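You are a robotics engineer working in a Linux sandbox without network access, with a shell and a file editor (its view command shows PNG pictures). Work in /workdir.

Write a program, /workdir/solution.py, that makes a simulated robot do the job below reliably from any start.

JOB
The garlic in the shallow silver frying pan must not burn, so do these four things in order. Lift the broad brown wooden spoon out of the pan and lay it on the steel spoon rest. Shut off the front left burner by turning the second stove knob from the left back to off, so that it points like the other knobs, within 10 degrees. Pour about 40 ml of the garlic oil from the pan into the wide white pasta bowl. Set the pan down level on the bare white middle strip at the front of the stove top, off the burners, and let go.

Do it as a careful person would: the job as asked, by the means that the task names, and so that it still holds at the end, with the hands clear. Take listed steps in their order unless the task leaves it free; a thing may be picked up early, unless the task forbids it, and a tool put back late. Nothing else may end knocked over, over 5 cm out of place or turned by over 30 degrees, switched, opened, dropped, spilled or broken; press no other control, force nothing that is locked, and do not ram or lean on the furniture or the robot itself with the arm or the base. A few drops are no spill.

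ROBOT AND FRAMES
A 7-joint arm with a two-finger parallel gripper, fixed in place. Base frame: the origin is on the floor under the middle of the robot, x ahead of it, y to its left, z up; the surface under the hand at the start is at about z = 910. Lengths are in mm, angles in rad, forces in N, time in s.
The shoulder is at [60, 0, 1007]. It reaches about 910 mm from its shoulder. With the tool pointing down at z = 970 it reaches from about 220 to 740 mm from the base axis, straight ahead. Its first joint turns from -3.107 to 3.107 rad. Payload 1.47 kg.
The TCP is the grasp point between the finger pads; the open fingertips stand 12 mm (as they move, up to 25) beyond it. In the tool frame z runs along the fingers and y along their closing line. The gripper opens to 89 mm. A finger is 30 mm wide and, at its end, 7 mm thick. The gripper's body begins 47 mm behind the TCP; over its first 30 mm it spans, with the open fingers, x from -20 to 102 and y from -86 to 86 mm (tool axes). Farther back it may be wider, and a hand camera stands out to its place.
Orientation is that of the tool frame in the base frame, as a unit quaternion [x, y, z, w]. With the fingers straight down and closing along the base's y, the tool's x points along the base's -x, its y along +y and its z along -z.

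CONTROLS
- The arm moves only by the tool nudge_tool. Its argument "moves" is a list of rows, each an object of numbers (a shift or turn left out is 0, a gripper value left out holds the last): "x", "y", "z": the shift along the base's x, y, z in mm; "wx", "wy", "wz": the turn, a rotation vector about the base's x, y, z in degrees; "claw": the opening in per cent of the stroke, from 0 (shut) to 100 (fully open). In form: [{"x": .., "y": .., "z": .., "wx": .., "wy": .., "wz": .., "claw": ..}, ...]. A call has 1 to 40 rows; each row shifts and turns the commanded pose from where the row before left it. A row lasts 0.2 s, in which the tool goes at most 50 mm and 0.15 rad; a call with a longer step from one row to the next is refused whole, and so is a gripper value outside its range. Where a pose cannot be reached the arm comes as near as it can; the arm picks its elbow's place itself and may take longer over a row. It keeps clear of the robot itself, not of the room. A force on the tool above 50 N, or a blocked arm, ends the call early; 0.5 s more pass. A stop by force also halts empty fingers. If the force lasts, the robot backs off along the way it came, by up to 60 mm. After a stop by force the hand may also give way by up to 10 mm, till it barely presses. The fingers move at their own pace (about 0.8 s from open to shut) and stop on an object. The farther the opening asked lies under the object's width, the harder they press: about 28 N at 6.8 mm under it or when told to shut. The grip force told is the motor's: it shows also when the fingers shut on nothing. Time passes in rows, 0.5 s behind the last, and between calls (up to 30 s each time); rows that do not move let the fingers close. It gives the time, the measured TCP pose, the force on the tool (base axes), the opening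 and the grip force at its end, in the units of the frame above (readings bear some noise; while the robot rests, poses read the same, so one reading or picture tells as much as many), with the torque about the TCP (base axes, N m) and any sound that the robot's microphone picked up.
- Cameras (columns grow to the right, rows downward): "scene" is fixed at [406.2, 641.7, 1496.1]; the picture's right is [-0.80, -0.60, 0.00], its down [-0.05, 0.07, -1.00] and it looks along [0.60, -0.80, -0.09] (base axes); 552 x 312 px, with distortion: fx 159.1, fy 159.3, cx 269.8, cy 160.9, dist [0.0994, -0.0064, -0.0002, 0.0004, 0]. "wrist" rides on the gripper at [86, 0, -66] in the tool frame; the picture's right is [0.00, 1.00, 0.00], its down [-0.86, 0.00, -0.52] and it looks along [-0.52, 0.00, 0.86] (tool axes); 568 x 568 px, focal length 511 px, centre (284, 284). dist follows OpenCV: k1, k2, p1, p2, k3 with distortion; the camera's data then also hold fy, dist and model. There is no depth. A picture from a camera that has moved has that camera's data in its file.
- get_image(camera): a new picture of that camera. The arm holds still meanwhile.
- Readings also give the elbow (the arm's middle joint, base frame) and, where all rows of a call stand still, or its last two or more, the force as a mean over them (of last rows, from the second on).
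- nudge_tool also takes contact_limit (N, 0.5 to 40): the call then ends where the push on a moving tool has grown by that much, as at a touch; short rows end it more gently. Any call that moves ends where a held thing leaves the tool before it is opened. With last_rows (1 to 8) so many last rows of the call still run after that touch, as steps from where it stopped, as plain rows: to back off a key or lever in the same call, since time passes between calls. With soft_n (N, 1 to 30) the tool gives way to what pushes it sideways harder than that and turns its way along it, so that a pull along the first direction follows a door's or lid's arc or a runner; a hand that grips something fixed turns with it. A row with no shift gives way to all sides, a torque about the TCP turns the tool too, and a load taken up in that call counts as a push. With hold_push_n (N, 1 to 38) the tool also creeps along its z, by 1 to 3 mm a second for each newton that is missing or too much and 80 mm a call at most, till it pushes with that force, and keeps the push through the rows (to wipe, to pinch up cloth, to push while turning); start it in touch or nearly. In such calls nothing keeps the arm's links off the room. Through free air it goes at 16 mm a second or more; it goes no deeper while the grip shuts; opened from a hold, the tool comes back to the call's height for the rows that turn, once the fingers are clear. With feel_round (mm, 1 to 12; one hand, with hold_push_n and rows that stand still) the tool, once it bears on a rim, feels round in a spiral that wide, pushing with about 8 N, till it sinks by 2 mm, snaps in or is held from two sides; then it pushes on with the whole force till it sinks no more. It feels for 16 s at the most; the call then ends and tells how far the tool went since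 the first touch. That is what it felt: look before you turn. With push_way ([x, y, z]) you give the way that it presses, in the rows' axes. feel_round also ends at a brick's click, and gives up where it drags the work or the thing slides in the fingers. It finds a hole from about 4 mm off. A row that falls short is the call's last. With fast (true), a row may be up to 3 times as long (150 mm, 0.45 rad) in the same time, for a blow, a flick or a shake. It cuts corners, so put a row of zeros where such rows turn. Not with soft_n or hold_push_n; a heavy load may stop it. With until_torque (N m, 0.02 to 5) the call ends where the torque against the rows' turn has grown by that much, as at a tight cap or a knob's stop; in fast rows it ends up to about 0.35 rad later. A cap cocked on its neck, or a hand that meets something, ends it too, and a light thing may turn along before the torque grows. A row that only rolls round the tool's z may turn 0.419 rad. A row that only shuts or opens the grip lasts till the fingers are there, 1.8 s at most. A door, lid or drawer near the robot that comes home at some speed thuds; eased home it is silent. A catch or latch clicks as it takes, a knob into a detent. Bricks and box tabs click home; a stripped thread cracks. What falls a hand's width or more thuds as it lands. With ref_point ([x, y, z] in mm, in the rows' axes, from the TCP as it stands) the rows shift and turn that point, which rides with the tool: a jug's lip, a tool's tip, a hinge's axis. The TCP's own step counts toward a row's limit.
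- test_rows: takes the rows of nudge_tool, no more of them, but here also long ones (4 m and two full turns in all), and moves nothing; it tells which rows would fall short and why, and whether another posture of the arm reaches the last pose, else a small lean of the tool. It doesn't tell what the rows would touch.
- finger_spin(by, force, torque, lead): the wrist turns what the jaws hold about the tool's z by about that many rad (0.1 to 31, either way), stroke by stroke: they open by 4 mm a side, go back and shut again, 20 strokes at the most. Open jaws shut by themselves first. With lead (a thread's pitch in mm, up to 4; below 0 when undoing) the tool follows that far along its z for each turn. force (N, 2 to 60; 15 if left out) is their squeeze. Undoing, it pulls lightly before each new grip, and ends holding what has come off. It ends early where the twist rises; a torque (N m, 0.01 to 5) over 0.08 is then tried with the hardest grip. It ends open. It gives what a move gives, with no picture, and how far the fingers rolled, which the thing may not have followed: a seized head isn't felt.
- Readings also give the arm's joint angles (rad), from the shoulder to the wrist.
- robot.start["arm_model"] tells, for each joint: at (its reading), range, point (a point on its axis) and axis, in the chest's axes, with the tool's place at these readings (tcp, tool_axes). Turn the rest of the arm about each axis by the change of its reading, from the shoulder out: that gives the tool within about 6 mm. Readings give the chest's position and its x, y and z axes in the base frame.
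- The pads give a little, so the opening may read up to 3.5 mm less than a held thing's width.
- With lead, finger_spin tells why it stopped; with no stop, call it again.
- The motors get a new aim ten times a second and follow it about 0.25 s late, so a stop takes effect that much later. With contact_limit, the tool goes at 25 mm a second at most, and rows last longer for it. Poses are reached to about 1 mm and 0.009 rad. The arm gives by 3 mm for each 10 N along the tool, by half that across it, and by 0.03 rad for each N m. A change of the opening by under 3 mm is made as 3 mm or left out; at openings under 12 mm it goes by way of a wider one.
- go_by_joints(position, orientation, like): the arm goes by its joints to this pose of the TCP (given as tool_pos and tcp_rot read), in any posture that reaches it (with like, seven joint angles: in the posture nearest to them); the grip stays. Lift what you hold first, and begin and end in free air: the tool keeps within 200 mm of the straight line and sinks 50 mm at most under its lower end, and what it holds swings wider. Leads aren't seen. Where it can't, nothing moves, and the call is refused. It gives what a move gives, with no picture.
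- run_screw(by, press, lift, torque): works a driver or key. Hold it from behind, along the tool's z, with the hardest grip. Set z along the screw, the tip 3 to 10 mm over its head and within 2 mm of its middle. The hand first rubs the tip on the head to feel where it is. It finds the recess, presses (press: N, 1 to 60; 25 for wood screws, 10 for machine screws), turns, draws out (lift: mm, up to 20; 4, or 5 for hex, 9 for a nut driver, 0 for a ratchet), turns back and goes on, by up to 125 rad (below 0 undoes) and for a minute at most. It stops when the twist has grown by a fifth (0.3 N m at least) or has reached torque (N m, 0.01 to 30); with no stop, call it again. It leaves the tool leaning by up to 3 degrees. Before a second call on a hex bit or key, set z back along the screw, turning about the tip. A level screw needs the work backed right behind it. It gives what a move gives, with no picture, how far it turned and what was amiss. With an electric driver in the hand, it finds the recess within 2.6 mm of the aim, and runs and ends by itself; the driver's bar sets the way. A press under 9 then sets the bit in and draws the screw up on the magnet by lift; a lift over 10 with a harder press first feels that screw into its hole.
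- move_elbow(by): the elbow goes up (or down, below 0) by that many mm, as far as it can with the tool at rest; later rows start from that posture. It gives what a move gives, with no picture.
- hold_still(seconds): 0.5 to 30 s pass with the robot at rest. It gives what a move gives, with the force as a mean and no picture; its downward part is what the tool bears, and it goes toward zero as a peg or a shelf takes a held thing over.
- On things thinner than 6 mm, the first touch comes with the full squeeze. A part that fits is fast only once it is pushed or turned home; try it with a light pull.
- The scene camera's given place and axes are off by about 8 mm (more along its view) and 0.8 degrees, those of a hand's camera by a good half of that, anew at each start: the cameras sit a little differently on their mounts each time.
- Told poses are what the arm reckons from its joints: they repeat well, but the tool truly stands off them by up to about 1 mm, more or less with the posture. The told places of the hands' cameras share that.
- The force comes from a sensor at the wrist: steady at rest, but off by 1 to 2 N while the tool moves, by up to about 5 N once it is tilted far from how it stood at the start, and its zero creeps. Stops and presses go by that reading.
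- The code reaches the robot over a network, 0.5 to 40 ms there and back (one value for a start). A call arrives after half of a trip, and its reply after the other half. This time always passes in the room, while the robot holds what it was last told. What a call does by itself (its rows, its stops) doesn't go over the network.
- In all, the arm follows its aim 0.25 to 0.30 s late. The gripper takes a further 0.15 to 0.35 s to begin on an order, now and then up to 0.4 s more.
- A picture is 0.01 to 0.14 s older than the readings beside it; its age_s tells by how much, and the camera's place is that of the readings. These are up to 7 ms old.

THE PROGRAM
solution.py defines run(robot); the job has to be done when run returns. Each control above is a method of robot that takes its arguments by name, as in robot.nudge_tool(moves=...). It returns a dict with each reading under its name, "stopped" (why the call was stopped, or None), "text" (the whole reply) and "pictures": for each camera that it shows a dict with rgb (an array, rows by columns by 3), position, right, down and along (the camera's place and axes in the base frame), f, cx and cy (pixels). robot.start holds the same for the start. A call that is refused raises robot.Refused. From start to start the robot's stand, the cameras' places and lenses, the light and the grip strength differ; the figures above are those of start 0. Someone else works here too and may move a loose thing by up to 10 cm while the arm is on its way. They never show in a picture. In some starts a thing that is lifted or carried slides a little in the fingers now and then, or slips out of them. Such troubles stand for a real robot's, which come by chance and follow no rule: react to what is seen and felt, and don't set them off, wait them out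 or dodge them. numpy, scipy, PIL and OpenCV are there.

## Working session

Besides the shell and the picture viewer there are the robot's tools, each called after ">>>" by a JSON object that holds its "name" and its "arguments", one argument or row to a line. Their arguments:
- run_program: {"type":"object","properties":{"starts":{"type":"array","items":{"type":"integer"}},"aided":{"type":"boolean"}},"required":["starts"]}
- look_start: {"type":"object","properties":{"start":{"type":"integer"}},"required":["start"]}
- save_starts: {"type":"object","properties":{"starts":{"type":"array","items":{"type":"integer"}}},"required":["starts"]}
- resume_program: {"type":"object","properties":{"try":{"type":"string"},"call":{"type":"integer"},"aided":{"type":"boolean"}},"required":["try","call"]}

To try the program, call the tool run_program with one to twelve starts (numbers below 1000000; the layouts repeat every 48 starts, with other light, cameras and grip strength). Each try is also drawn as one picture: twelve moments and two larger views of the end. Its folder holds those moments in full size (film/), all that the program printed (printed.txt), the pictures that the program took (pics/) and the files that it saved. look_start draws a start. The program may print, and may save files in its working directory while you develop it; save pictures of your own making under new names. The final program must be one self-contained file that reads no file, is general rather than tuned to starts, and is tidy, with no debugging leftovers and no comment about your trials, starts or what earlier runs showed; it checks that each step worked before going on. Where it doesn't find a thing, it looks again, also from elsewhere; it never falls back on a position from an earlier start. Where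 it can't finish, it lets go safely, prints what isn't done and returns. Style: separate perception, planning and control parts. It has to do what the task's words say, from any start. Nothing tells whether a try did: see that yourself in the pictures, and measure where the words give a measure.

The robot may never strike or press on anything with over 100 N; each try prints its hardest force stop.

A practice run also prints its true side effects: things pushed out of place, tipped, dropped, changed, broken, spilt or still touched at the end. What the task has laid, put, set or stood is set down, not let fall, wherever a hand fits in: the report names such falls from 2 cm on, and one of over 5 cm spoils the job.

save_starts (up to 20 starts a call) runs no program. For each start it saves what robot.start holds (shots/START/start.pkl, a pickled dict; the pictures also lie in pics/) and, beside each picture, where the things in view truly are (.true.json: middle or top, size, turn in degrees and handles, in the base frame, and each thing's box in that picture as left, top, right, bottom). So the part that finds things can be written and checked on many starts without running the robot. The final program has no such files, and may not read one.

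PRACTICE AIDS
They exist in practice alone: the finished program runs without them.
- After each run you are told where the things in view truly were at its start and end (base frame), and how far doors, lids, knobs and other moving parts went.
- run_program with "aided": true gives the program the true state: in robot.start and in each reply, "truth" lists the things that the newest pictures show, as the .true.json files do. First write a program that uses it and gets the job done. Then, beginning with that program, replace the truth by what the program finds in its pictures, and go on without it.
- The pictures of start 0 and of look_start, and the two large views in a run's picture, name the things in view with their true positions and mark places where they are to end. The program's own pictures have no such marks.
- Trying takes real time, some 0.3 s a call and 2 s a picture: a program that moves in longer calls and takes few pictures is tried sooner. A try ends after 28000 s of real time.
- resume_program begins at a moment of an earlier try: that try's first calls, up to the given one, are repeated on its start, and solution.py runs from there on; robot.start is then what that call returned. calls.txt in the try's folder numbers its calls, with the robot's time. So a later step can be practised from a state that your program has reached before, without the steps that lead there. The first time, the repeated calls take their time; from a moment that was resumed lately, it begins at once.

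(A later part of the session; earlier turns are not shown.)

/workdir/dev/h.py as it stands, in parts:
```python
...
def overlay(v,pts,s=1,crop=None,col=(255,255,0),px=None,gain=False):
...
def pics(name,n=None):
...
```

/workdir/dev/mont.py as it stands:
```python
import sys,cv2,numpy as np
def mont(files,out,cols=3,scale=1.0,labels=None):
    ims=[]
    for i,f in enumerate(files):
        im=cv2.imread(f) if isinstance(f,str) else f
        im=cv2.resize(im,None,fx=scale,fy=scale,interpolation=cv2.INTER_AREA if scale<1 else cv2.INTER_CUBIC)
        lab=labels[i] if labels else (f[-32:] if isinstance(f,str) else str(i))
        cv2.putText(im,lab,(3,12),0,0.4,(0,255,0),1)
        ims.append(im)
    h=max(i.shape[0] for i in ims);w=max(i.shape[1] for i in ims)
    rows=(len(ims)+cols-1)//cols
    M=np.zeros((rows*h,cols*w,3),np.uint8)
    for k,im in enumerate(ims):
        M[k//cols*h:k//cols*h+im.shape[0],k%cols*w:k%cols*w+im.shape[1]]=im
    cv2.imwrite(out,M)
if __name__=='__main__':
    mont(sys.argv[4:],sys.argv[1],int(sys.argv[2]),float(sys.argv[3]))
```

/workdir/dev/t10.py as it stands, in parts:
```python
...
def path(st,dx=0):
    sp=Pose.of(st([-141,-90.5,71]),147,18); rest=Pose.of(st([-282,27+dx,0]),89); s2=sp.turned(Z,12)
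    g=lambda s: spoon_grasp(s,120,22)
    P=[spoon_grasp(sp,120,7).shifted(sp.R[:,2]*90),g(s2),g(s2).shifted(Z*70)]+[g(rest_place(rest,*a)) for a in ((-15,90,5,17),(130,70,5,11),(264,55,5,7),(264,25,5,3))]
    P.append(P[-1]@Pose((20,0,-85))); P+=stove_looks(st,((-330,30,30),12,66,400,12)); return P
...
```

>>> {"name": "run_program", "arguments": {
  "starts": [150,151,152,153,154,155,156,157,158,159]
}}

```text
start 150: the program ran to its end; ended at 190 s after 128 calls; force stops 0; side effects: none; picture: runs/083_start150/film.png
truly, at the start (base frame, mm): wooden spoon middle [369.0, -552.0, 985.0], turned 147.0 degrees; spoon rest middle [252.0, -811.0, 930.0], turned -91.0 degrees; front left burner knob middle [485.0, -403.0, 838.0], turned to 90.0 degrees (shut 0.0, open 165.0); frying pan middle [408.0, -529.0, 978.0], turned 152.0 degrees; pasta bowl middle [62.0, -569.0, 956.0], turned 180.0 degrees; stove middle strip top [281.0, -535.0, 914.0], turned 180.0 degrees; burner grate middle [62.0, -572.0, 922.0], turned 180.0 degrees; front right burner knob middle [81.0, -403.0, 838.0], turned to 0.0 degrees (shut 0.0, open 165.0); back right burner knob middle [-19.0, -403.0, 838.0], turned to 0.0 degrees (shut 0.0, open 165.0); stock pot lid middle [62.0, -799.0, 1094.0], turned -90.0 degrees
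truly, at the end (base frame, mm): wooden spoon middle [240.0, -804.0, 944.0], turned 94.0 degrees; spoon rest middle [252.0, -811.0, 930.0], turned -91.0 degrees; front left burner knob middle [485.0, -403.0, 838.0], turned to -0.0 degrees (shut 0.0, open 165.0); frying pan middle [233.0, -425.0, 958.0], turned 122.0 degrees; pasta bowl middle [62.0, -569.0, 956.0], turned 180.0 degrees; stove middle strip top [281.0, -535.0, 914.0], turned 180.0 degrees; oven knob middle [283.0, -403.0, 838.0], turned to 0.0 degrees (shut 0.0, open 265.0)
truly, parts that move: front left burner knob turns from 0 (shut) to 165 (open) degrees: 90 at the start, -0 to 91.6 on the way, -0 at the end; front right burner knob turns from 0 (shut) to 165 (open) degrees: 0 at the start, 0 to 0 on the way, 0 at the end; back right burner knob turns from 0 (shut) to 165 (open) degrees: 0 at the start, 0 to 0 on the way, 0 at the end; oven knob turns from 0 (shut) to 265 (open) degrees: 0 at the start, 0 to 0 on the way, 0 at the end; back left burner knob turns from 0 (shut) to 165 (open) degrees: 0 at the start, 0 to 0 on the way, 0 at the end; oven door turns from 0 (shut) to 88 (open) degrees: -0 at the start, -0 to -0 on the way, -0 at the end
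Done: the spoon lies on its rest
Done: the knob points -3 degrees from off
Done: the bowl holds about 40 ml
Done: the pan stands on the strip

start 151: the program ran to its end; ended at 193 s after 129 calls; force stops 0; side effects: none; picture: runs/083_start151/film.png
truly, at the start (base frame, mm): wooden spoon middle [419.0, -452.0, 985.0], turned 147.0 degrees; spoon rest middle [302.0, -711.0, 930.0], turned -91.0 degrees; front left burner knob middle [535.0, -303.0, 838.0], turned to 90.0 degrees (shut 0.0, open 165.0); frying pan middle [458.0, -429.0, 978.0], turned 152.0 degrees; pasta bowl middle [112.0, -469.0, 956.0], turned 180.0 degrees; stove middle strip top [331.0, -435.0, 914.0], turned 180.0 degrees; hood light knob middle [100.0, -421.0, 1655.0], turned to 90.0 degrees (shut 0.0, open 90.0); burner grate middle [112.0, -473.0, 922.0], turned 180.0 degrees
truly, at the end (base frame, mm): wooden spoon middle [291.0, -704.0, 944.0], turned 94.0 degrees; spoon rest middle [302.0, -711.0, 930.0], turned -91.0 degrees; front left burner knob middle [535.0, -303.0, 838.0], turned to -0.0 degrees (shut 0.0, open 165.0); frying pan middle [279.0, -327.0, 958.0], turned 122.0 degrees; pasta bowl middle [112.0, -469.0, 956.0], turned 180.0 degrees; stove middle strip top [331.0, -435.0, 914.0], turned 180.0 degrees; oven knob middle [333.0, -303.0, 838.0], turned to 0.0 degrees (shut 0.0, open 265.0)
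truly, parts that move: front left burner knob turns from 0 (shut) to 165 (open) degrees: 90 at the start, -0 to 91.3 on the way, -0 at the end; hood light knob turns from 0 (shut) to 90 (open) degrees: 90 at the start, 90 to 90 on the way, 90 at the end; oven knob turns from 0 (shut) to 265 (open) degrees: 0 at the start, 0 to 0 on the way, 0 at the end; back left burner knob turns from 0 (shut) to 165 (open) degrees: 0 at the start, 0 to 0 on the way, 0 at the end; front right burner knob turns from 0 (shut) to 165 (open) degrees: 0 at the start, 0 to 0 on the way, 0 at the end; oven door turns from 0 (shut) to 88 (open) degrees: -0 at the start, -0 to -0 on the way, -0 at the end; back right burner knob turns from 0 (shut) to 165 (open) degrees: 0 at the start, 0 to 0 on the way, 0 at the end
Done: the spoon lies on its rest
Done: the knob points 1 degrees from off
Done: the bowl holds about 39 ml
Done: the pan stands on the strip

start 152: the program ran to its end; ended at 195 s after 128 calls; force stops 0; side effects: none; picture: runs/083_start152/film.png
truly, at the start (base frame, mm): wooden spoon middle [469.0, -502.0, 985.0], turned 147.0 degrees; spoon rest middle [352.0, -761.0, 930.0], turned -91.0 degrees; front left burner knob middle [585.0, -353.0, 838.0], turned to 90.0 degrees (shut 0.0, open 165.0); frying pan middle [508.0, -479.0, 978.0], turned 152.0 degrees; pasta bowl middle [162.0, -519.0, 956.0], turned 180.0 degrees; stove middle strip top [381.0, -485.0, 914.0], turned 180.0 degrees; oven knob middle [383.0, -353.0, 838.0], turned to 0.0 degrees (shut 0.0, open 265.0); burner grate middle [162.0, -523.0, 922.0], turned 180.0 degrees; front right burner knob middle [181.0, -353.0, 838.0], turned to 0.0 degrees (shut 0.0, open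 165.0); back right burner knob middle [81.0, -353.0, 838.0], turned to 0.0 degrees (shut 0.0, open 165.0)
truly, at the end (base frame, mm): wooden spoon middle [341.0, -754.0, 944.0], turned 94.0 degrees; spoon rest middle [352.0, -761.0, 930.0], turned -91.0 degrees; front left burner knob middle [585.0, -353.0, 838.0], turned to -0.0 degrees (shut 0.0, open 165.0); frying pan middle [329.0, -377.0, 958.0], turned 121.0 degrees; pasta bowl middle [162.0, -519.0, 956.0], turned 180.0 degrees; stove middle strip top [381.0, -485.0, 914.0], turned 180.0 degrees; oven knob middle [383.0, -353.0, 838.0], turned to 0.0 degrees (shut 0.0, open 265.0)
truly, parts that move: front left burner knob turns from 0 (shut) to 165 (open) degrees: 90 at the start, -0 to 91.7 on the way, -0 at the end; oven knob turns from 0 (shut) to 265 (open) degrees: 0 at the start, 0 to 0 on the way, 0 at the end; front right burner knob turns from 0 (shut) to 165 (open) degrees: 0 at the start, 0 to 0 on the way, 0 at the end; back right burner knob turns from 0 (shut) to 165 (open) degrees: 0 at the start, 0 to 0 on the way, 0 at the end; back left burner knob turns from 0 (shut) to 165 (open) degrees: 0 at the start, 0 to 0 on the way, 0 at the end; oven door turns from 0 (shut) to 88 (open) degrees: -0 at the start, -0 to -0 on the way, -0 at the end
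Done: the spoon lies on its rest
Done: the knob points 1 degrees from off
Done: the bowl holds about 43 ml
Done: the pan stands on the strip

start 153: the program ran to its end; ended at 190 s after 128 calls; force stops 0; side effects: none; picture: runs/083_start153/film.png
truly, at the start (base frame, mm): wooden spoon middle [419.0, -502.0, 985.0], turned 147.0 degrees; spoon rest middle [302.0, -761.0, 930.0], turned -91.0 degrees; front left burner knob middle [535.0, -353.0, 838.0], turned to 90.0 degrees (shut 0.0, open 165.0); frying pan middle [458.0, -479.0, 978.0], turned 152.0 degrees; pasta bowl middle [112.0, -519.0, 956.0], turned 180.0 degrees; stove middle strip top [331.0, -485.0, 914.0], turned 180.0 degrees; burner grate middle [112.0, -523.0, 922.0], turned 180.0 degrees; front right burner knob middle [131.0, -353.0, 838.0], turned to 0.0 degrees (shut 0.0, open 165.0); oven knob middle [333.0, -353.0, 838.0], turned to 0.0 degrees (shut 0.0, open 265.0); stock pot lid middle [112.0, -749.0, 1094.0], turned -90.0 degrees
truly, at the end (base frame, mm): wooden spoon middle [291.0, -753.0, 944.0], turned 94.0 degrees; spoon rest middle [302.0, -761.0, 930.0], turned -91.0 degrees; front left burner knob middle [535.0, -353.0, 838.0], turned to -0.0 degrees (shut 0.0, open 165.0); frying pan middle [281.0, -375.0, 958.0], turned 122.0 degrees; pasta bowl middle [112.0, -519.0, 956.0], turned 180.0 degrees; stove middle strip top [331.0, -485.0, 914.0], turned 180.0 degrees; oven knob middle [333.0, -353.0, 838.0], turned to 0.0 degrees (shut 0.0, open 265.0)
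truly, parts that move: front left burner knob turns from 0 (shut) to 165 (open) degrees: 90 at the start, -0 to 91.1 on the way, -0 at the end; front right burner knob turns from 0 (shut) to 165 (open) degrees: 0 at the start, 0 to 0 on the way, 0 at the end; oven knob turns from 0 (shut) to 265 (open) degrees: 0 at the start, 0 to 0 on the way, 0 at the end; hood light knob turns from 0 (shut) to 90 (open) degrees: 90 at the start, 90 to 90 on the way, 90 at the end; back left burner knob turns from 0 (shut) to 165 (open) degrees: 0 at the start, 0 to 0 on the way, 0 at the end; oven door turns from 0 (shut) to 88 (open) degrees: -0 at the start, -0 to -0 on the way, -0 at the end; back right burner knob turns from 0 (shut) to 165 (open) degrees: 0 at the start, 0 to 0 on the way, 0 at the end
Done: the spoon lies on its rest
Done: the knob points 1 degrees from off
Done: the bowl holds about 40 ml
Done: the pan stands on the strip

start 154: the program ran to its end; ended at 190 s after 128 calls; force stops 0; side effects: none; picture: runs/083_start154/film.png
truly, at the start (base frame, mm): wooden spoon middle [369.0, -452.0, 985.0], turned 147.0 degrees; spoon rest middle [252.0, -711.0, 930.0], turned -91.0 degrees; front left burner knob middle [485.0, -303.0, 838.0], turned to 90.0 degrees (shut 0.0, open 165.0); frying pan middle [408.0, -429.0, 978.0], turned 152.0 degrees; pasta bowl middle [62.0, -469.0, 956.0], turned 180.0 degrees; stove middle strip top [281.0, -435.0, 914.0], turned 180.0 degrees; burner grate middle [62.0, -472.0, 922.0], turned 180.0 degrees; stock pot lid middle [62.0, -699.0, 1094.0], turned -90.0 degrees; stock pot middle [62.0, -699.0, 1003.0], turned -90.0 degrees; back right burner knob middle [-19.0, -303.0, 838.0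], turned to 0.0 degrees (shut 0.0, open 165.0); front right burner knob middle [81.0, -303.0, 838.0], turned to 0.0 degrees (shut 0.0, open 165.0); hood light knob middle [50.0, -421.0, 1655.0], turned to 90.0 degrees (shut 0.0, open 90.0); burner grate middle [62.0, -696.0, 922.0], turned 0.0 degrees
truly, at the end (base frame, mm): wooden spoon middle [240.0, -705.0, 944.0], turned 94.0 degrees; spoon rest middle [252.0, -711.0, 930.0], turned -91.0 degrees; front left burner knob middle [485.0, -303.0, 838.0], turned to -0.0 degrees (shut 0.0, open 165.0); frying pan middle [231.0, -325.0, 958.0], turned 121.0 degrees; pasta bowl middle [62.0, -469.0, 956.0], turned 180.0 degrees; stove middle strip top [281.0, -435.0, 914.0], turned 180.0 degrees; oven knob middle [283.0, -303.0, 838.0], turned to 0.0 degrees (shut 0.0, open 265.0)
truly, parts that move: front left burner knob turns from 0 (shut) to 165 (open) degrees: 90 at the start, -0 to 91.5 on the way, -0 at the end; back right burner knob turns from 0 (shut) to 165 (open) degrees: 0 at the start, 0 to 0 on the way, 0 at the end; front right burner knob turns from 0 (shut) to 165 (open) degrees: 0 at the start, 0 to 0 on the way, 0 at the end; hood light knob turns from 0 (shut) to 90 (open) degrees: 90 at the start, 90 to 90 on the way, 90 at the end; oven knob turns from 0 (shut) to 265 (open) degrees: 0 at the start, 0 to 0 on the way, 0 at the end; back left burner knob turns from 0 (shut) to 165 (open) degrees: 0 at the start, 0 to 0 on the way, 0 at the end; oven door turns from 0 (shut) to 88 (open) degrees: -0 at the start, -0 to -0 on the way, -0 at the end
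Done: the spoon lies on its rest
Done: the knob points 1 degrees from off
Done: the bowl holds about 42 ml
Done: the pan stands on the strip

start 155: the program ran to its end; ended at 194 s after 128 calls; force stops 0; side effects: none; picture: runs/083_start155/film.png
truly, at the start (base frame, mm): wooden spoon middle [369.0, -552.0, 985.0], turned 147.0 degrees; spoon rest middle [252.0, -811.0, 930.0], turned -91.0 degrees; front left burner knob middle [485.0, -403.0, 838.0], turned to 90.0 degrees (shut 0.0, open 165.0); frying pan middle [408.0, -529.0, 978.0], turned 152.0 degrees; pasta bowl middle [62.0, -569.0, 956.0], turned 180.0 degrees; stove middle strip top [281.0, -535.0, 914.0], turned 180.0 degrees
truly, at the end (base frame, mm): wooden spoon middle [241.0, -805.0, 944.0], turned 95.0 degrees; spoon rest middle [252.0, -811.0, 930.0], turned -91.0 degrees; front left burner knob middle [485.0, -403.0, 838.0], turned to -0.0 degrees (shut 0.0, open 165.0); frying pan middle [229.0, -429.0, 958.0], turned 119.0 degrees; pasta bowl middle [62.0, -569.0, 956.0], turned 180.0 degrees; stove middle strip top [281.0, -535.0, 914.0], turned 180.0 degrees; oven knob middle [283.0, -403.0, 838.0], turned to 0.0 degrees (shut 0.0, open 265.0)
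truly, parts that move: front left burner knob turns from 0 (shut) to 165 (open) degrees: 90 at the start, -0 to 90 on the way, -0 at the end; hood light knob turns from 0 (shut) to 90 (open) degrees: 90 at the start, 90 to 90 on the way, 90 at the end; oven knob turns from 0 (shut) to 265 (open) degrees: 0 at the start, 0 to 0 on the way, 0 at the end; back left burner knob turns from 0 (shut) to 165 (open) degrees: 0 at the start, 0 to 0 on the way, 0 at the end; front right burner knob turns from 0 (shut) to 165 (open) degrees: 0 at the start, 0 to 0 on the way, 0 at the end; back right burner knob turns from 0 (shut) to 165 (open) degrees: 0 at the start, 0 to 0 on the way, 0 at the end; oven door turns from 0 (shut) to 88 (open) degrees: -0 at the start, -0 to -0 on the way, -0 at the end
Done: the spoon lies on its rest
Done: the knob points -1 degrees from off
Done: the bowl holds about 40 ml
Done: the pan stands on the strip

start 156: the program ran to its end; ended at 192 s after 128 calls; force stops 0; side effects: none; picture: runs/083_start156/film.png
truly, at the start (base frame, mm): wooden spoon middle [419.0, -452.0, 985.0], turned 147.0 degrees; spoon rest middle [302.0, -711.0, 930.0], turned -91.0 degrees; front left burner knob middle [535.0, -303.0, 838.0], turned to 90.0 degrees (shut 0.0, open 165.0); frying pan middle [458.0, -429.0, 978.0], turned 152.0 degrees; pasta bowl middle [112.0, -469.0, 956.0], turned 180.0 degrees; stove middle strip top [331.0, -435.0, 914.0], turned 180.0 degrees; oven knob middle [333.0, -303.0, 838.0], turned to 0.0 degrees (shut 0.0, open 265.0); front right burner knob middle [131.0, -303.0, 838.0], turned to 0.0 degrees (shut 0.0, open 165.0); burner grate middle [112.0, -473.0, 922.0], turned 180.0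 degrees
truly, at the end (base frame, mm): wooden spoon middle [289.0, -705.0, 944.0], turned 94.0 degrees; spoon rest middle [302.0, -711.0, 930.0], turned -91.0 degrees; front left burner knob middle [535.0, -303.0, 838.0], turned to -0.0 degrees (shut 0.0, open 165.0); frying pan middle [281.0, -326.0, 958.0], turned 122.0 degrees; pasta bowl middle [112.0, -469.0, 956.0], turned 180.0 degrees; stove middle strip top [331.0, -435.0, 914.0], turned 180.0 degrees; oven knob middle [333.0, -303.0, 838.0], turned to 0.0 degrees (shut 0.0, open 265.0)
truly, parts that move: front left burner knob turns from 0 (shut) to 165 (open) degrees: 90 at the start, -0 to 90 on the way, -0 at the end; oven knob turns from 0 (shut) to 265 (open) degrees: 0 at the start, 0 to 0 on the way, 0 at the end; front right burner knob turns from 0 (shut) to 165 (open) degrees: 0 at the start, 0 to 0 on the way, 0 at the end; back left burner knob turns from 0 (shut) to 165 (open) degrees: 0 at the start, 0 to 0 on the way, 0 at the end; back right burner knob turns from 0 (shut) to 165 (open) degrees: 0 at the start, 0 to 0 on the way, 0 at the end; oven door turns from 0 (shut) to 88 (open) degrees: -0 at the start, -0 to -0 on the way, -0 at the end
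Done: the spoon lies on its rest
Done: the knob points 2 degrees from off
Done: the bowl holds about 39 ml
Done: the pan stands on the strip

start 157: the program ran to its end; ended at 196 s after 128 calls; force stops 0; side effects: none; picture: runs/083_start157/film.png
truly, at the start (base frame, mm): wooden spoon middle [469.0, -502.0, 985.0], turned 147.0 degrees; spoon rest middle [352.0, -761.0, 930.0], turned -91.0 degrees; front left burner knob middle [585.0, -353.0, 838.0], turned to 90.0 degrees (shut 0.0, open 165.0); frying pan middle [508.0, -479.0, 978.0], turned 152.0 degrees; pasta bowl middle [162.0, -519.0, 956.0], turned 180.0 degrees; stove middle strip top [381.0, -485.0, 914.0], turned 180.0 degrees
truly, at the end (base frame, mm): wooden spoon middle [338.0, -755.0, 944.0], turned 94.0 degrees; spoon rest middle [352.0, -761.0, 930.0], turned -91.0 degrees; front left burner knob middle [585.0, -353.0, 838.0], turned to -0.0 degrees (shut 0.0, open 165.0); frying pan middle [329.0, -376.0, 958.0], turned 122.0 degrees; pasta bowl middle [162.0, -519.0, 956.0], turned 180.0 degrees; stove middle strip top [381.0, -485.0, 914.0], turned 180.0 degrees; oven knob middle [383.0, -353.0, 838.0], turned to 0.0 degrees (shut 0.0, open 265.0)
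truly, parts that move: front left burner knob turns from 0 (shut) to 165 (open) degrees: 90 at the start, -0 to 90 on the way, -0 at the end; hood light knob turns from 0 (shut) to 90 (open) degrees: 90 at the start, 90 to 90 on the way, 90 at the end; oven knob turns from 0 (shut) to 265 (open) degrees: 0 at the start, 0 to 0 on the way, 0 at the end; back left burner knob turns from 0 (shut) to 165 (open) degrees: 0 at the start, 0 to 0 on the way, 0 at the end; front right burner knob turns from 0 (shut) to 165 (open) degrees: 0 at the start, 0 to 0 on the way, 0 at the end; back right burner knob turns from 0 (shut) to 165 (open) degrees: 0 at the start, 0 to 0 on the way, 0 at the end; oven door turns from 0 (shut) to 88 (open) degrees: -0 at the start, -0 to -0 on the way, -0 at the end
Done: the spoon lies on its rest
Done: the knob points -1 degrees from off
Done: the bowl holds about 41 ml
Done: the pan stands on the strip

start 158: the program ran to its end; ended at 209 s after 143 calls; force stops 0; side effects: none; picture: runs/083_start158/film.png
truly, at the start (base frame, mm): wooden spoon middle [419.0, -502.0, 985.0], turned 147.0 degrees; spoon rest middle [302.0, -761.0, 930.0], turned -91.0 degrees; front left burner knob middle [535.0, -353.0, 838.0], turned to 90.0 degrees (shut 0.0, open 165.0); frying pan middle [458.0, -479.0, 978.0], turned 152.0 degrees; pasta bowl middle [112.0, -519.0, 956.0], turned 180.0 degrees; stove middle strip top [331.0, -485.0, 914.0], turned 180.0 degrees
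truly, at the end (base frame, mm): wooden spoon middle [288.0, -753.0, 944.0], turned 94.0 degrees; spoon rest middle [302.0, -761.0, 930.0], turned -91.0 degrees; front left burner knob middle [535.0, -353.0, 838.0], turned to 0.0 degrees (shut 0.0, open 165.0); frying pan middle [278.0, -378.0, 958.0], turned 121.0 degrees; pasta bowl middle [112.0, -519.0, 956.0], turned 180.0 degrees; stove middle strip top [331.0, -485.0, 914.0], turned 180.0 degrees; oven knob middle [333.0, -353.0, 838.0], turned to 0.0 degrees (shut 0.0, open 265.0)
truly, parts that move: front left burner knob turns from 0 (shut) to 165 (open) degrees: 90 at the start, -0 to 91.7 on the way, 0 at the end; oven knob turns from 0 (shut) to 265 (open) degrees: 0 at the start, 0 to 0 on the way, 0 at the end; back left burner knob turns from 0 (shut) to 165 (open) degrees: 0 at the start, 0 to 0 on the way, 0 at the end; front right burner knob turns from 0 (shut) to 165 (open) degrees: 0 at the start, 0 to 0 on the way, 0 at the end; back right burner knob turns from 0 (shut) to 165 (open) degrees: 0 at the start, 0 to 0 on the way, 0 at the end; oven door turns from 0 (shut) to 88 (open) degrees: -0 at the start, -0 to -0 on the way, -0 at the end
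Done: the spoon lies on its rest
Done: the knob points 2 degrees from off
Done: the bowl holds about 42 ml
Done: the pan stands on the strip

start 159: the program ran to its end; ended at 222 s after 147 calls; force stops 0; side effects: none; picture: runs/083_start159/film.png
truly, at the start (base frame, mm): wooden spoon middle [369.0, -452.0, 985.0], turned 147.0 degrees; spoon rest middle [252.0, -711.0, 930.0], turned -91.0 degrees; front left burner knob middle [485.0, -303.0, 838.0], turned to 90.0 degrees (shut 0.0, open 165.0); frying pan middle [408.0, -429.0, 978.0], turned 152.0 degrees; pasta bowl middle [62.0, -469.0, 956.0], turned 180.0 degrees; stove middle strip top [281.0, -435.0, 914.0], turned 180.0 degrees
truly, at the end (base frame, mm): wooden spoon middle [239.0, -704.0, 944.0], turned 94.0 degrees; spoon rest middle [252.0, -711.0, 930.0], turned -91.0 degrees; front left burner knob middle [485.0, -303.0, 838.0], turned to -0.0 degrees (shut 0.0, open 165.0); frying pan middle [230.0, -326.0, 958.0], turned 123.0 degrees; pasta bowl middle [62.0, -469.0, 956.0], turned 180.0 degrees; stove middle strip top [281.0, -435.0, 914.0], turned 180.0 degrees; oven knob middle [283.0, -303.0, 838.0], turned to 0.0 degrees (shut 0.0, open 265.0)
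truly, parts that move: front left burner knob turns from 0 (shut) to 165 (open) degrees: 90 at the start, -0 to 91 on the way, -0 at the end; hood light knob turns from 0 (shut) to 90 (open) degrees: 90 at the start, 90 to 90 on the way, 90 at the end; oven knob turns from 0 (shut) to 265 (open) degrees: 0 at the start, 0 to 0 on the way, 0 at the end; back left burner knob turns from 0 (shut) to 165 (open) degrees: 0 at the start, 0 to 0 on the way, 0 at the end; front right burner knob turns from 0 (shut) to 165 (open) degrees: 0 at the start, 0 to 0 on the way, 0 at the end; oven door turns from 0 (shut) to 88 (open) degrees: -0 at the start, -0 to -0 on the way, -0 at the end; back right burner knob turns from 0 (shut) to 165 (open) degrees: 0 at the start, 0 to 0 on the way, 0 at the end
Done: the spoon lies on its rest
Done: the knob points 1 degrees from off
Done: the bowl holds about 36 ml
Done: the pan stands on the strip
```

```bash
cd /workdir/dev; cmp ../solution.py candidate_083.py && echo same; ls ../runs/083_start150 ../runs/083_start150/film; python3 - <<'E'
import cv2,numpy as np,glob
ims=[]
for n in range(150,160):
    f=cv2.imread(f'/workdir/runs/083_start{n}/film.png'); im=f[600:1000,760:1160].copy()
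    cv2.putText(im,str(n),(5,390),0,0.9,(0,0,255),2); ims.append(im)
cv2.imwrite('/tmp/a.png',np.vstack([np.hstack(ims[:5]),np.hstack(ims[5:])]))
for n in range(150,160):
    L=[l.split() for l in open(f'/workdir/runs/083_start{n}/calls.txt')]
    J=[l[1] for l in L if 'go_by_joints' in l]; H=sum('hold_still' in l for l in L)
    print(n,len(L),'joint moves at',J,'holds',H)
E
```

```text
same
../runs/083_start150:
calls.txt
film
film.png
pics
printed.txt
solution.py

../runs/083_start150/film:
00_0s.png
01_12s.png
02_31s.png
03_41s.png
04_60s.png
05_75s.png
06_92s.png
07_105s.png
08_127s.png
09_143s.png
10_172s.png
11_190s.png
150 128 joint moves at ['2.7', '3.8', '21.7', '51.6', '77.7', '83.1'] holds 10
151 129 joint moves at ['3.3', '4.6', '22.8', '53.5', '78.4', '83.8'] holds 10
152 128 joint moves at ['3.6', '5.8', '24.9', '55.9', '82.1', '87.6'] holds 10
153 128 joint moves at ['3.1', '4.1', '22.1', '52.2', '78.1', '83.3'] holds 10
154 128 joint moves at ['2.6', '3.6', '21.5', '53.8', '77.7', '83.1'] holds 10
155 128 joint moves at ['3.8', '5.6', '25.5', '55.9', '79.7', '85.0'] holds 10
156 128 joint moves at ['3.8', '5.0', '23.2', '54.5', '79.3', '84.8'] holds 10
157 128 joint moves at ['4.1', '5.5', '24.8', '55.5', '81.6', '87.2'] holds 10
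158 143 joint moves at ['3.8', '5.3', '23.6', '72.9', '96.7', '102.1'] holds 10
159 147 joint moves at ['3.6', '5.6', '24.1', '56.5', '81.5', '86.8'] holds 15
```

View /tmp/a.png

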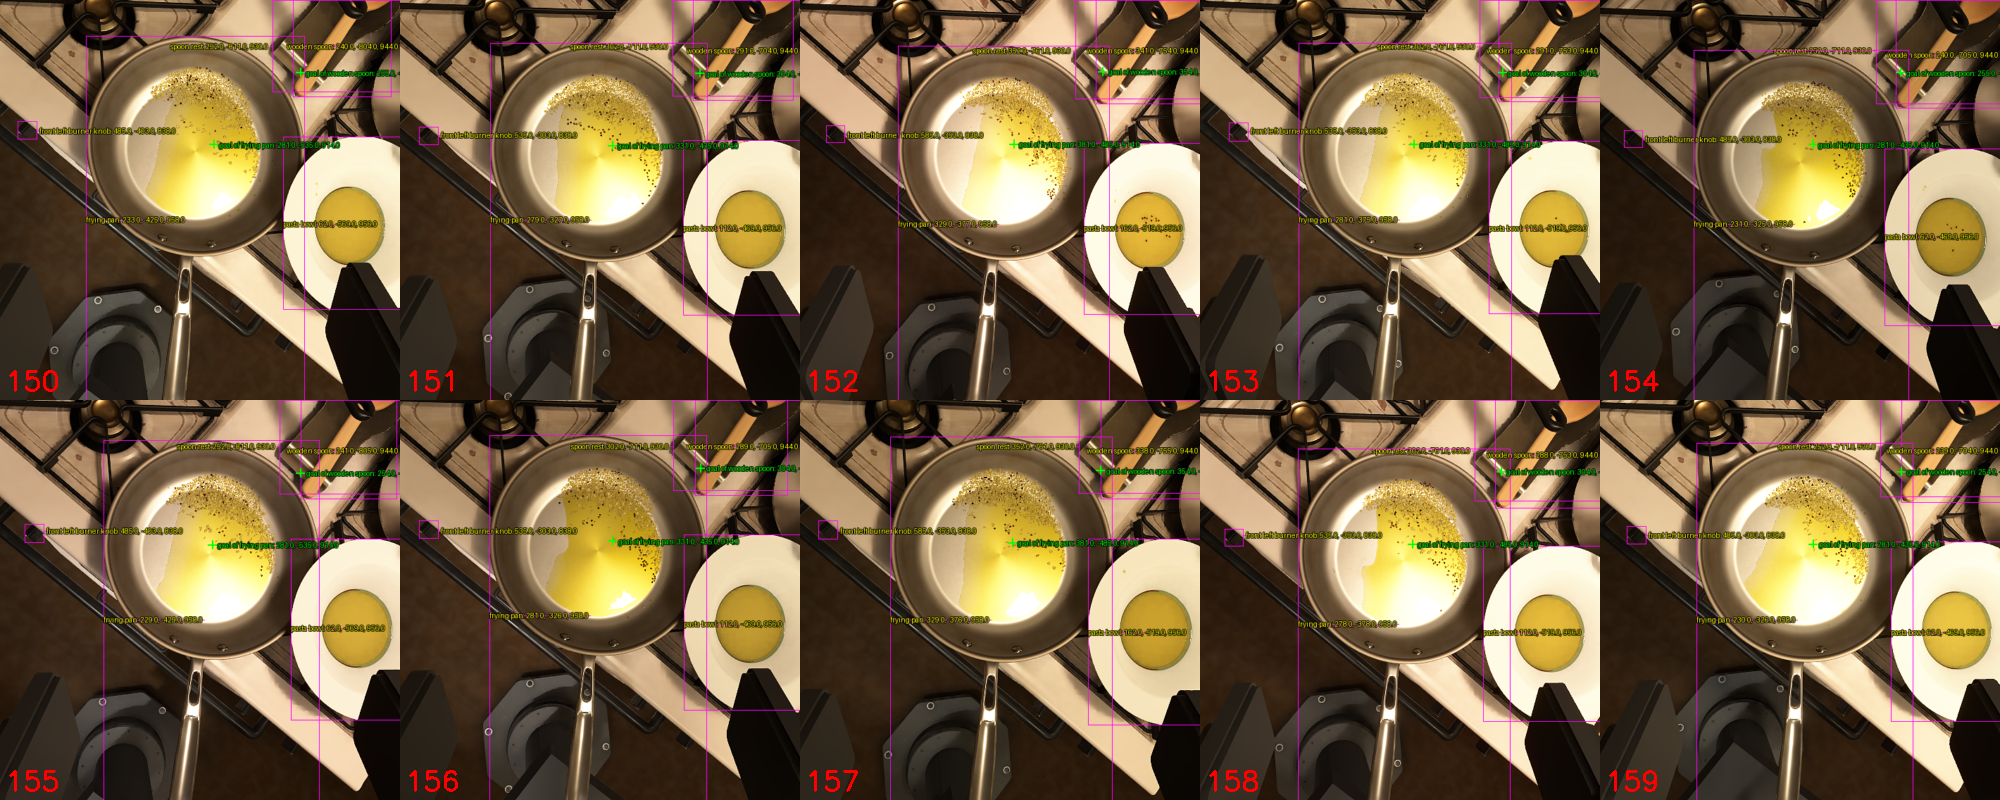

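```bash
cd /workdir/dev; sed -n 16,52p ../runs/083_start158/calls.txt | awk '{printf "%s:%s:%s  ",$1,$2,$4}'; echo; sed -n 16,38p ../runs/083_start153/calls.txt | awk '{printf "%s:%s:%s  ",$1,$2,$4}'; echo; python3 - <<'E'
import sys; sys.path.insert(0,'/workdir/dev')
from h import *
V=pics('083_start158',17); ims=[]
for i,v in list(enumerate(V))[7:17]:
    im=cv2.resize(overlay(v,[],gain=True),(380,380),interpolation=cv2.INTER_AREA); cv2.putText(im,str(i),(5,22),0,0.8,(0,0,255),2); ims.append(im); print(i,v.tool.p)
cv2.imwrite('/tmp/a.png',np.vstack([np.hstack(ims[:5]),np.hstack(ims[5:])]))
E
```

```text
16:23.6:go_by_joints  17:25.2:nudge_tool  18:25.2:get_image  19:26.8:nudge_tool  20:28.3:nudge_tool  21:30.1:nudge_tool  22:31.6:nudge_tool  23:33.0:nudge_tool  24:34.9:nudge_tool  25:35.0:get_image  26:38.8:nudge_tool  27:40.0:nudge_tool  28:41.5:nudge_tool  29:41.5:get_image  30:43.1:nudge_tool  31:43.1:get_image  32:45.3:nudge_tool  33:45.3:get_image  34:47.0:nudge_tool  35:47.1:get_image  36:48.6:nudge_tool  37:50.8:nudge_tool  38:52.1:nudge_tool  39:54.1:nudge_tool  40:54.1:get_image  41:57.5:nudge_tool  42:57.5:get_image  43:60.8:nudge_tool  44:60.8:get_image  45:62.6:nudge_tool  46:62.6:get_image  47:64.6:nudge_tool  48:65.9:nudge_tool  49:67.7:nudge_tool  50:69.0:nudge_tool  51:70.6:nudge_tool  52:70.6:get_image  
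16:22.1:go_by_joints  17:23.6:nudge_tool  18:23.6:get_image  19:25.1:nudge_tool  20:26.7:nudge_tool  21:28.4:nudge_tool  22:29.9:nudge_tool  23:31.2:nudge_tool  24:33.2:nudge_tool  25:33.2:get_image  26:36.6:nudge_tool  27:36.6:get_image  28:39.7:nudge_tool  29:39.8:get_image  30:41.5:nudge_tool  31:41.6:get_image  32:43.1:nudge_tool  33:44.4:nudge_tool  34:46.1:nudge_tool  35:47.5:nudge_tool  36:49.2:nudge_tool  37:49.2:get_image  38:52.2:go_by_joints  
7 [ 343.6 -448.  1128.1]
8 [ 305.2 -457.2 1098.3]
9 [ 334.9 -467.  1128.2]
10 [ 332.6 -525.1 1183.6]
11 [ 369.6 -421.8 1184.2]
12 [ 338.1 -470.  1125. ]
13 [ 308.6 -460.2 1094.9]
14 [ 264.8 -354.7 1090.7]
15 [ 284.7 -624.2 1015.9]
16 [ 284.6 -622.3  974.6]
```

View /tmp/a.png

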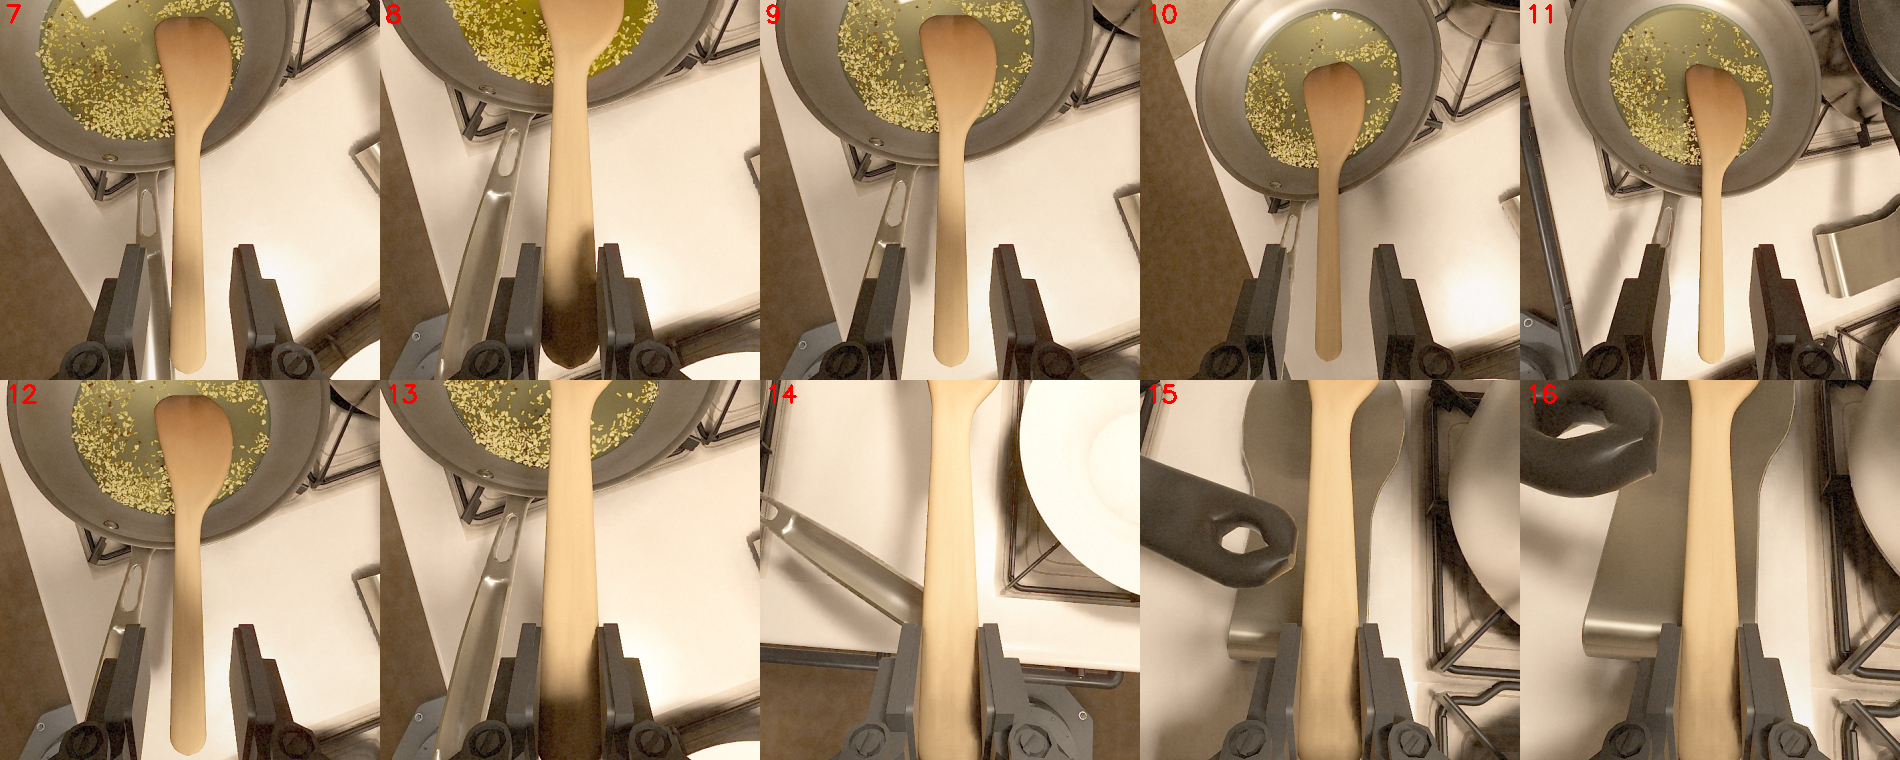

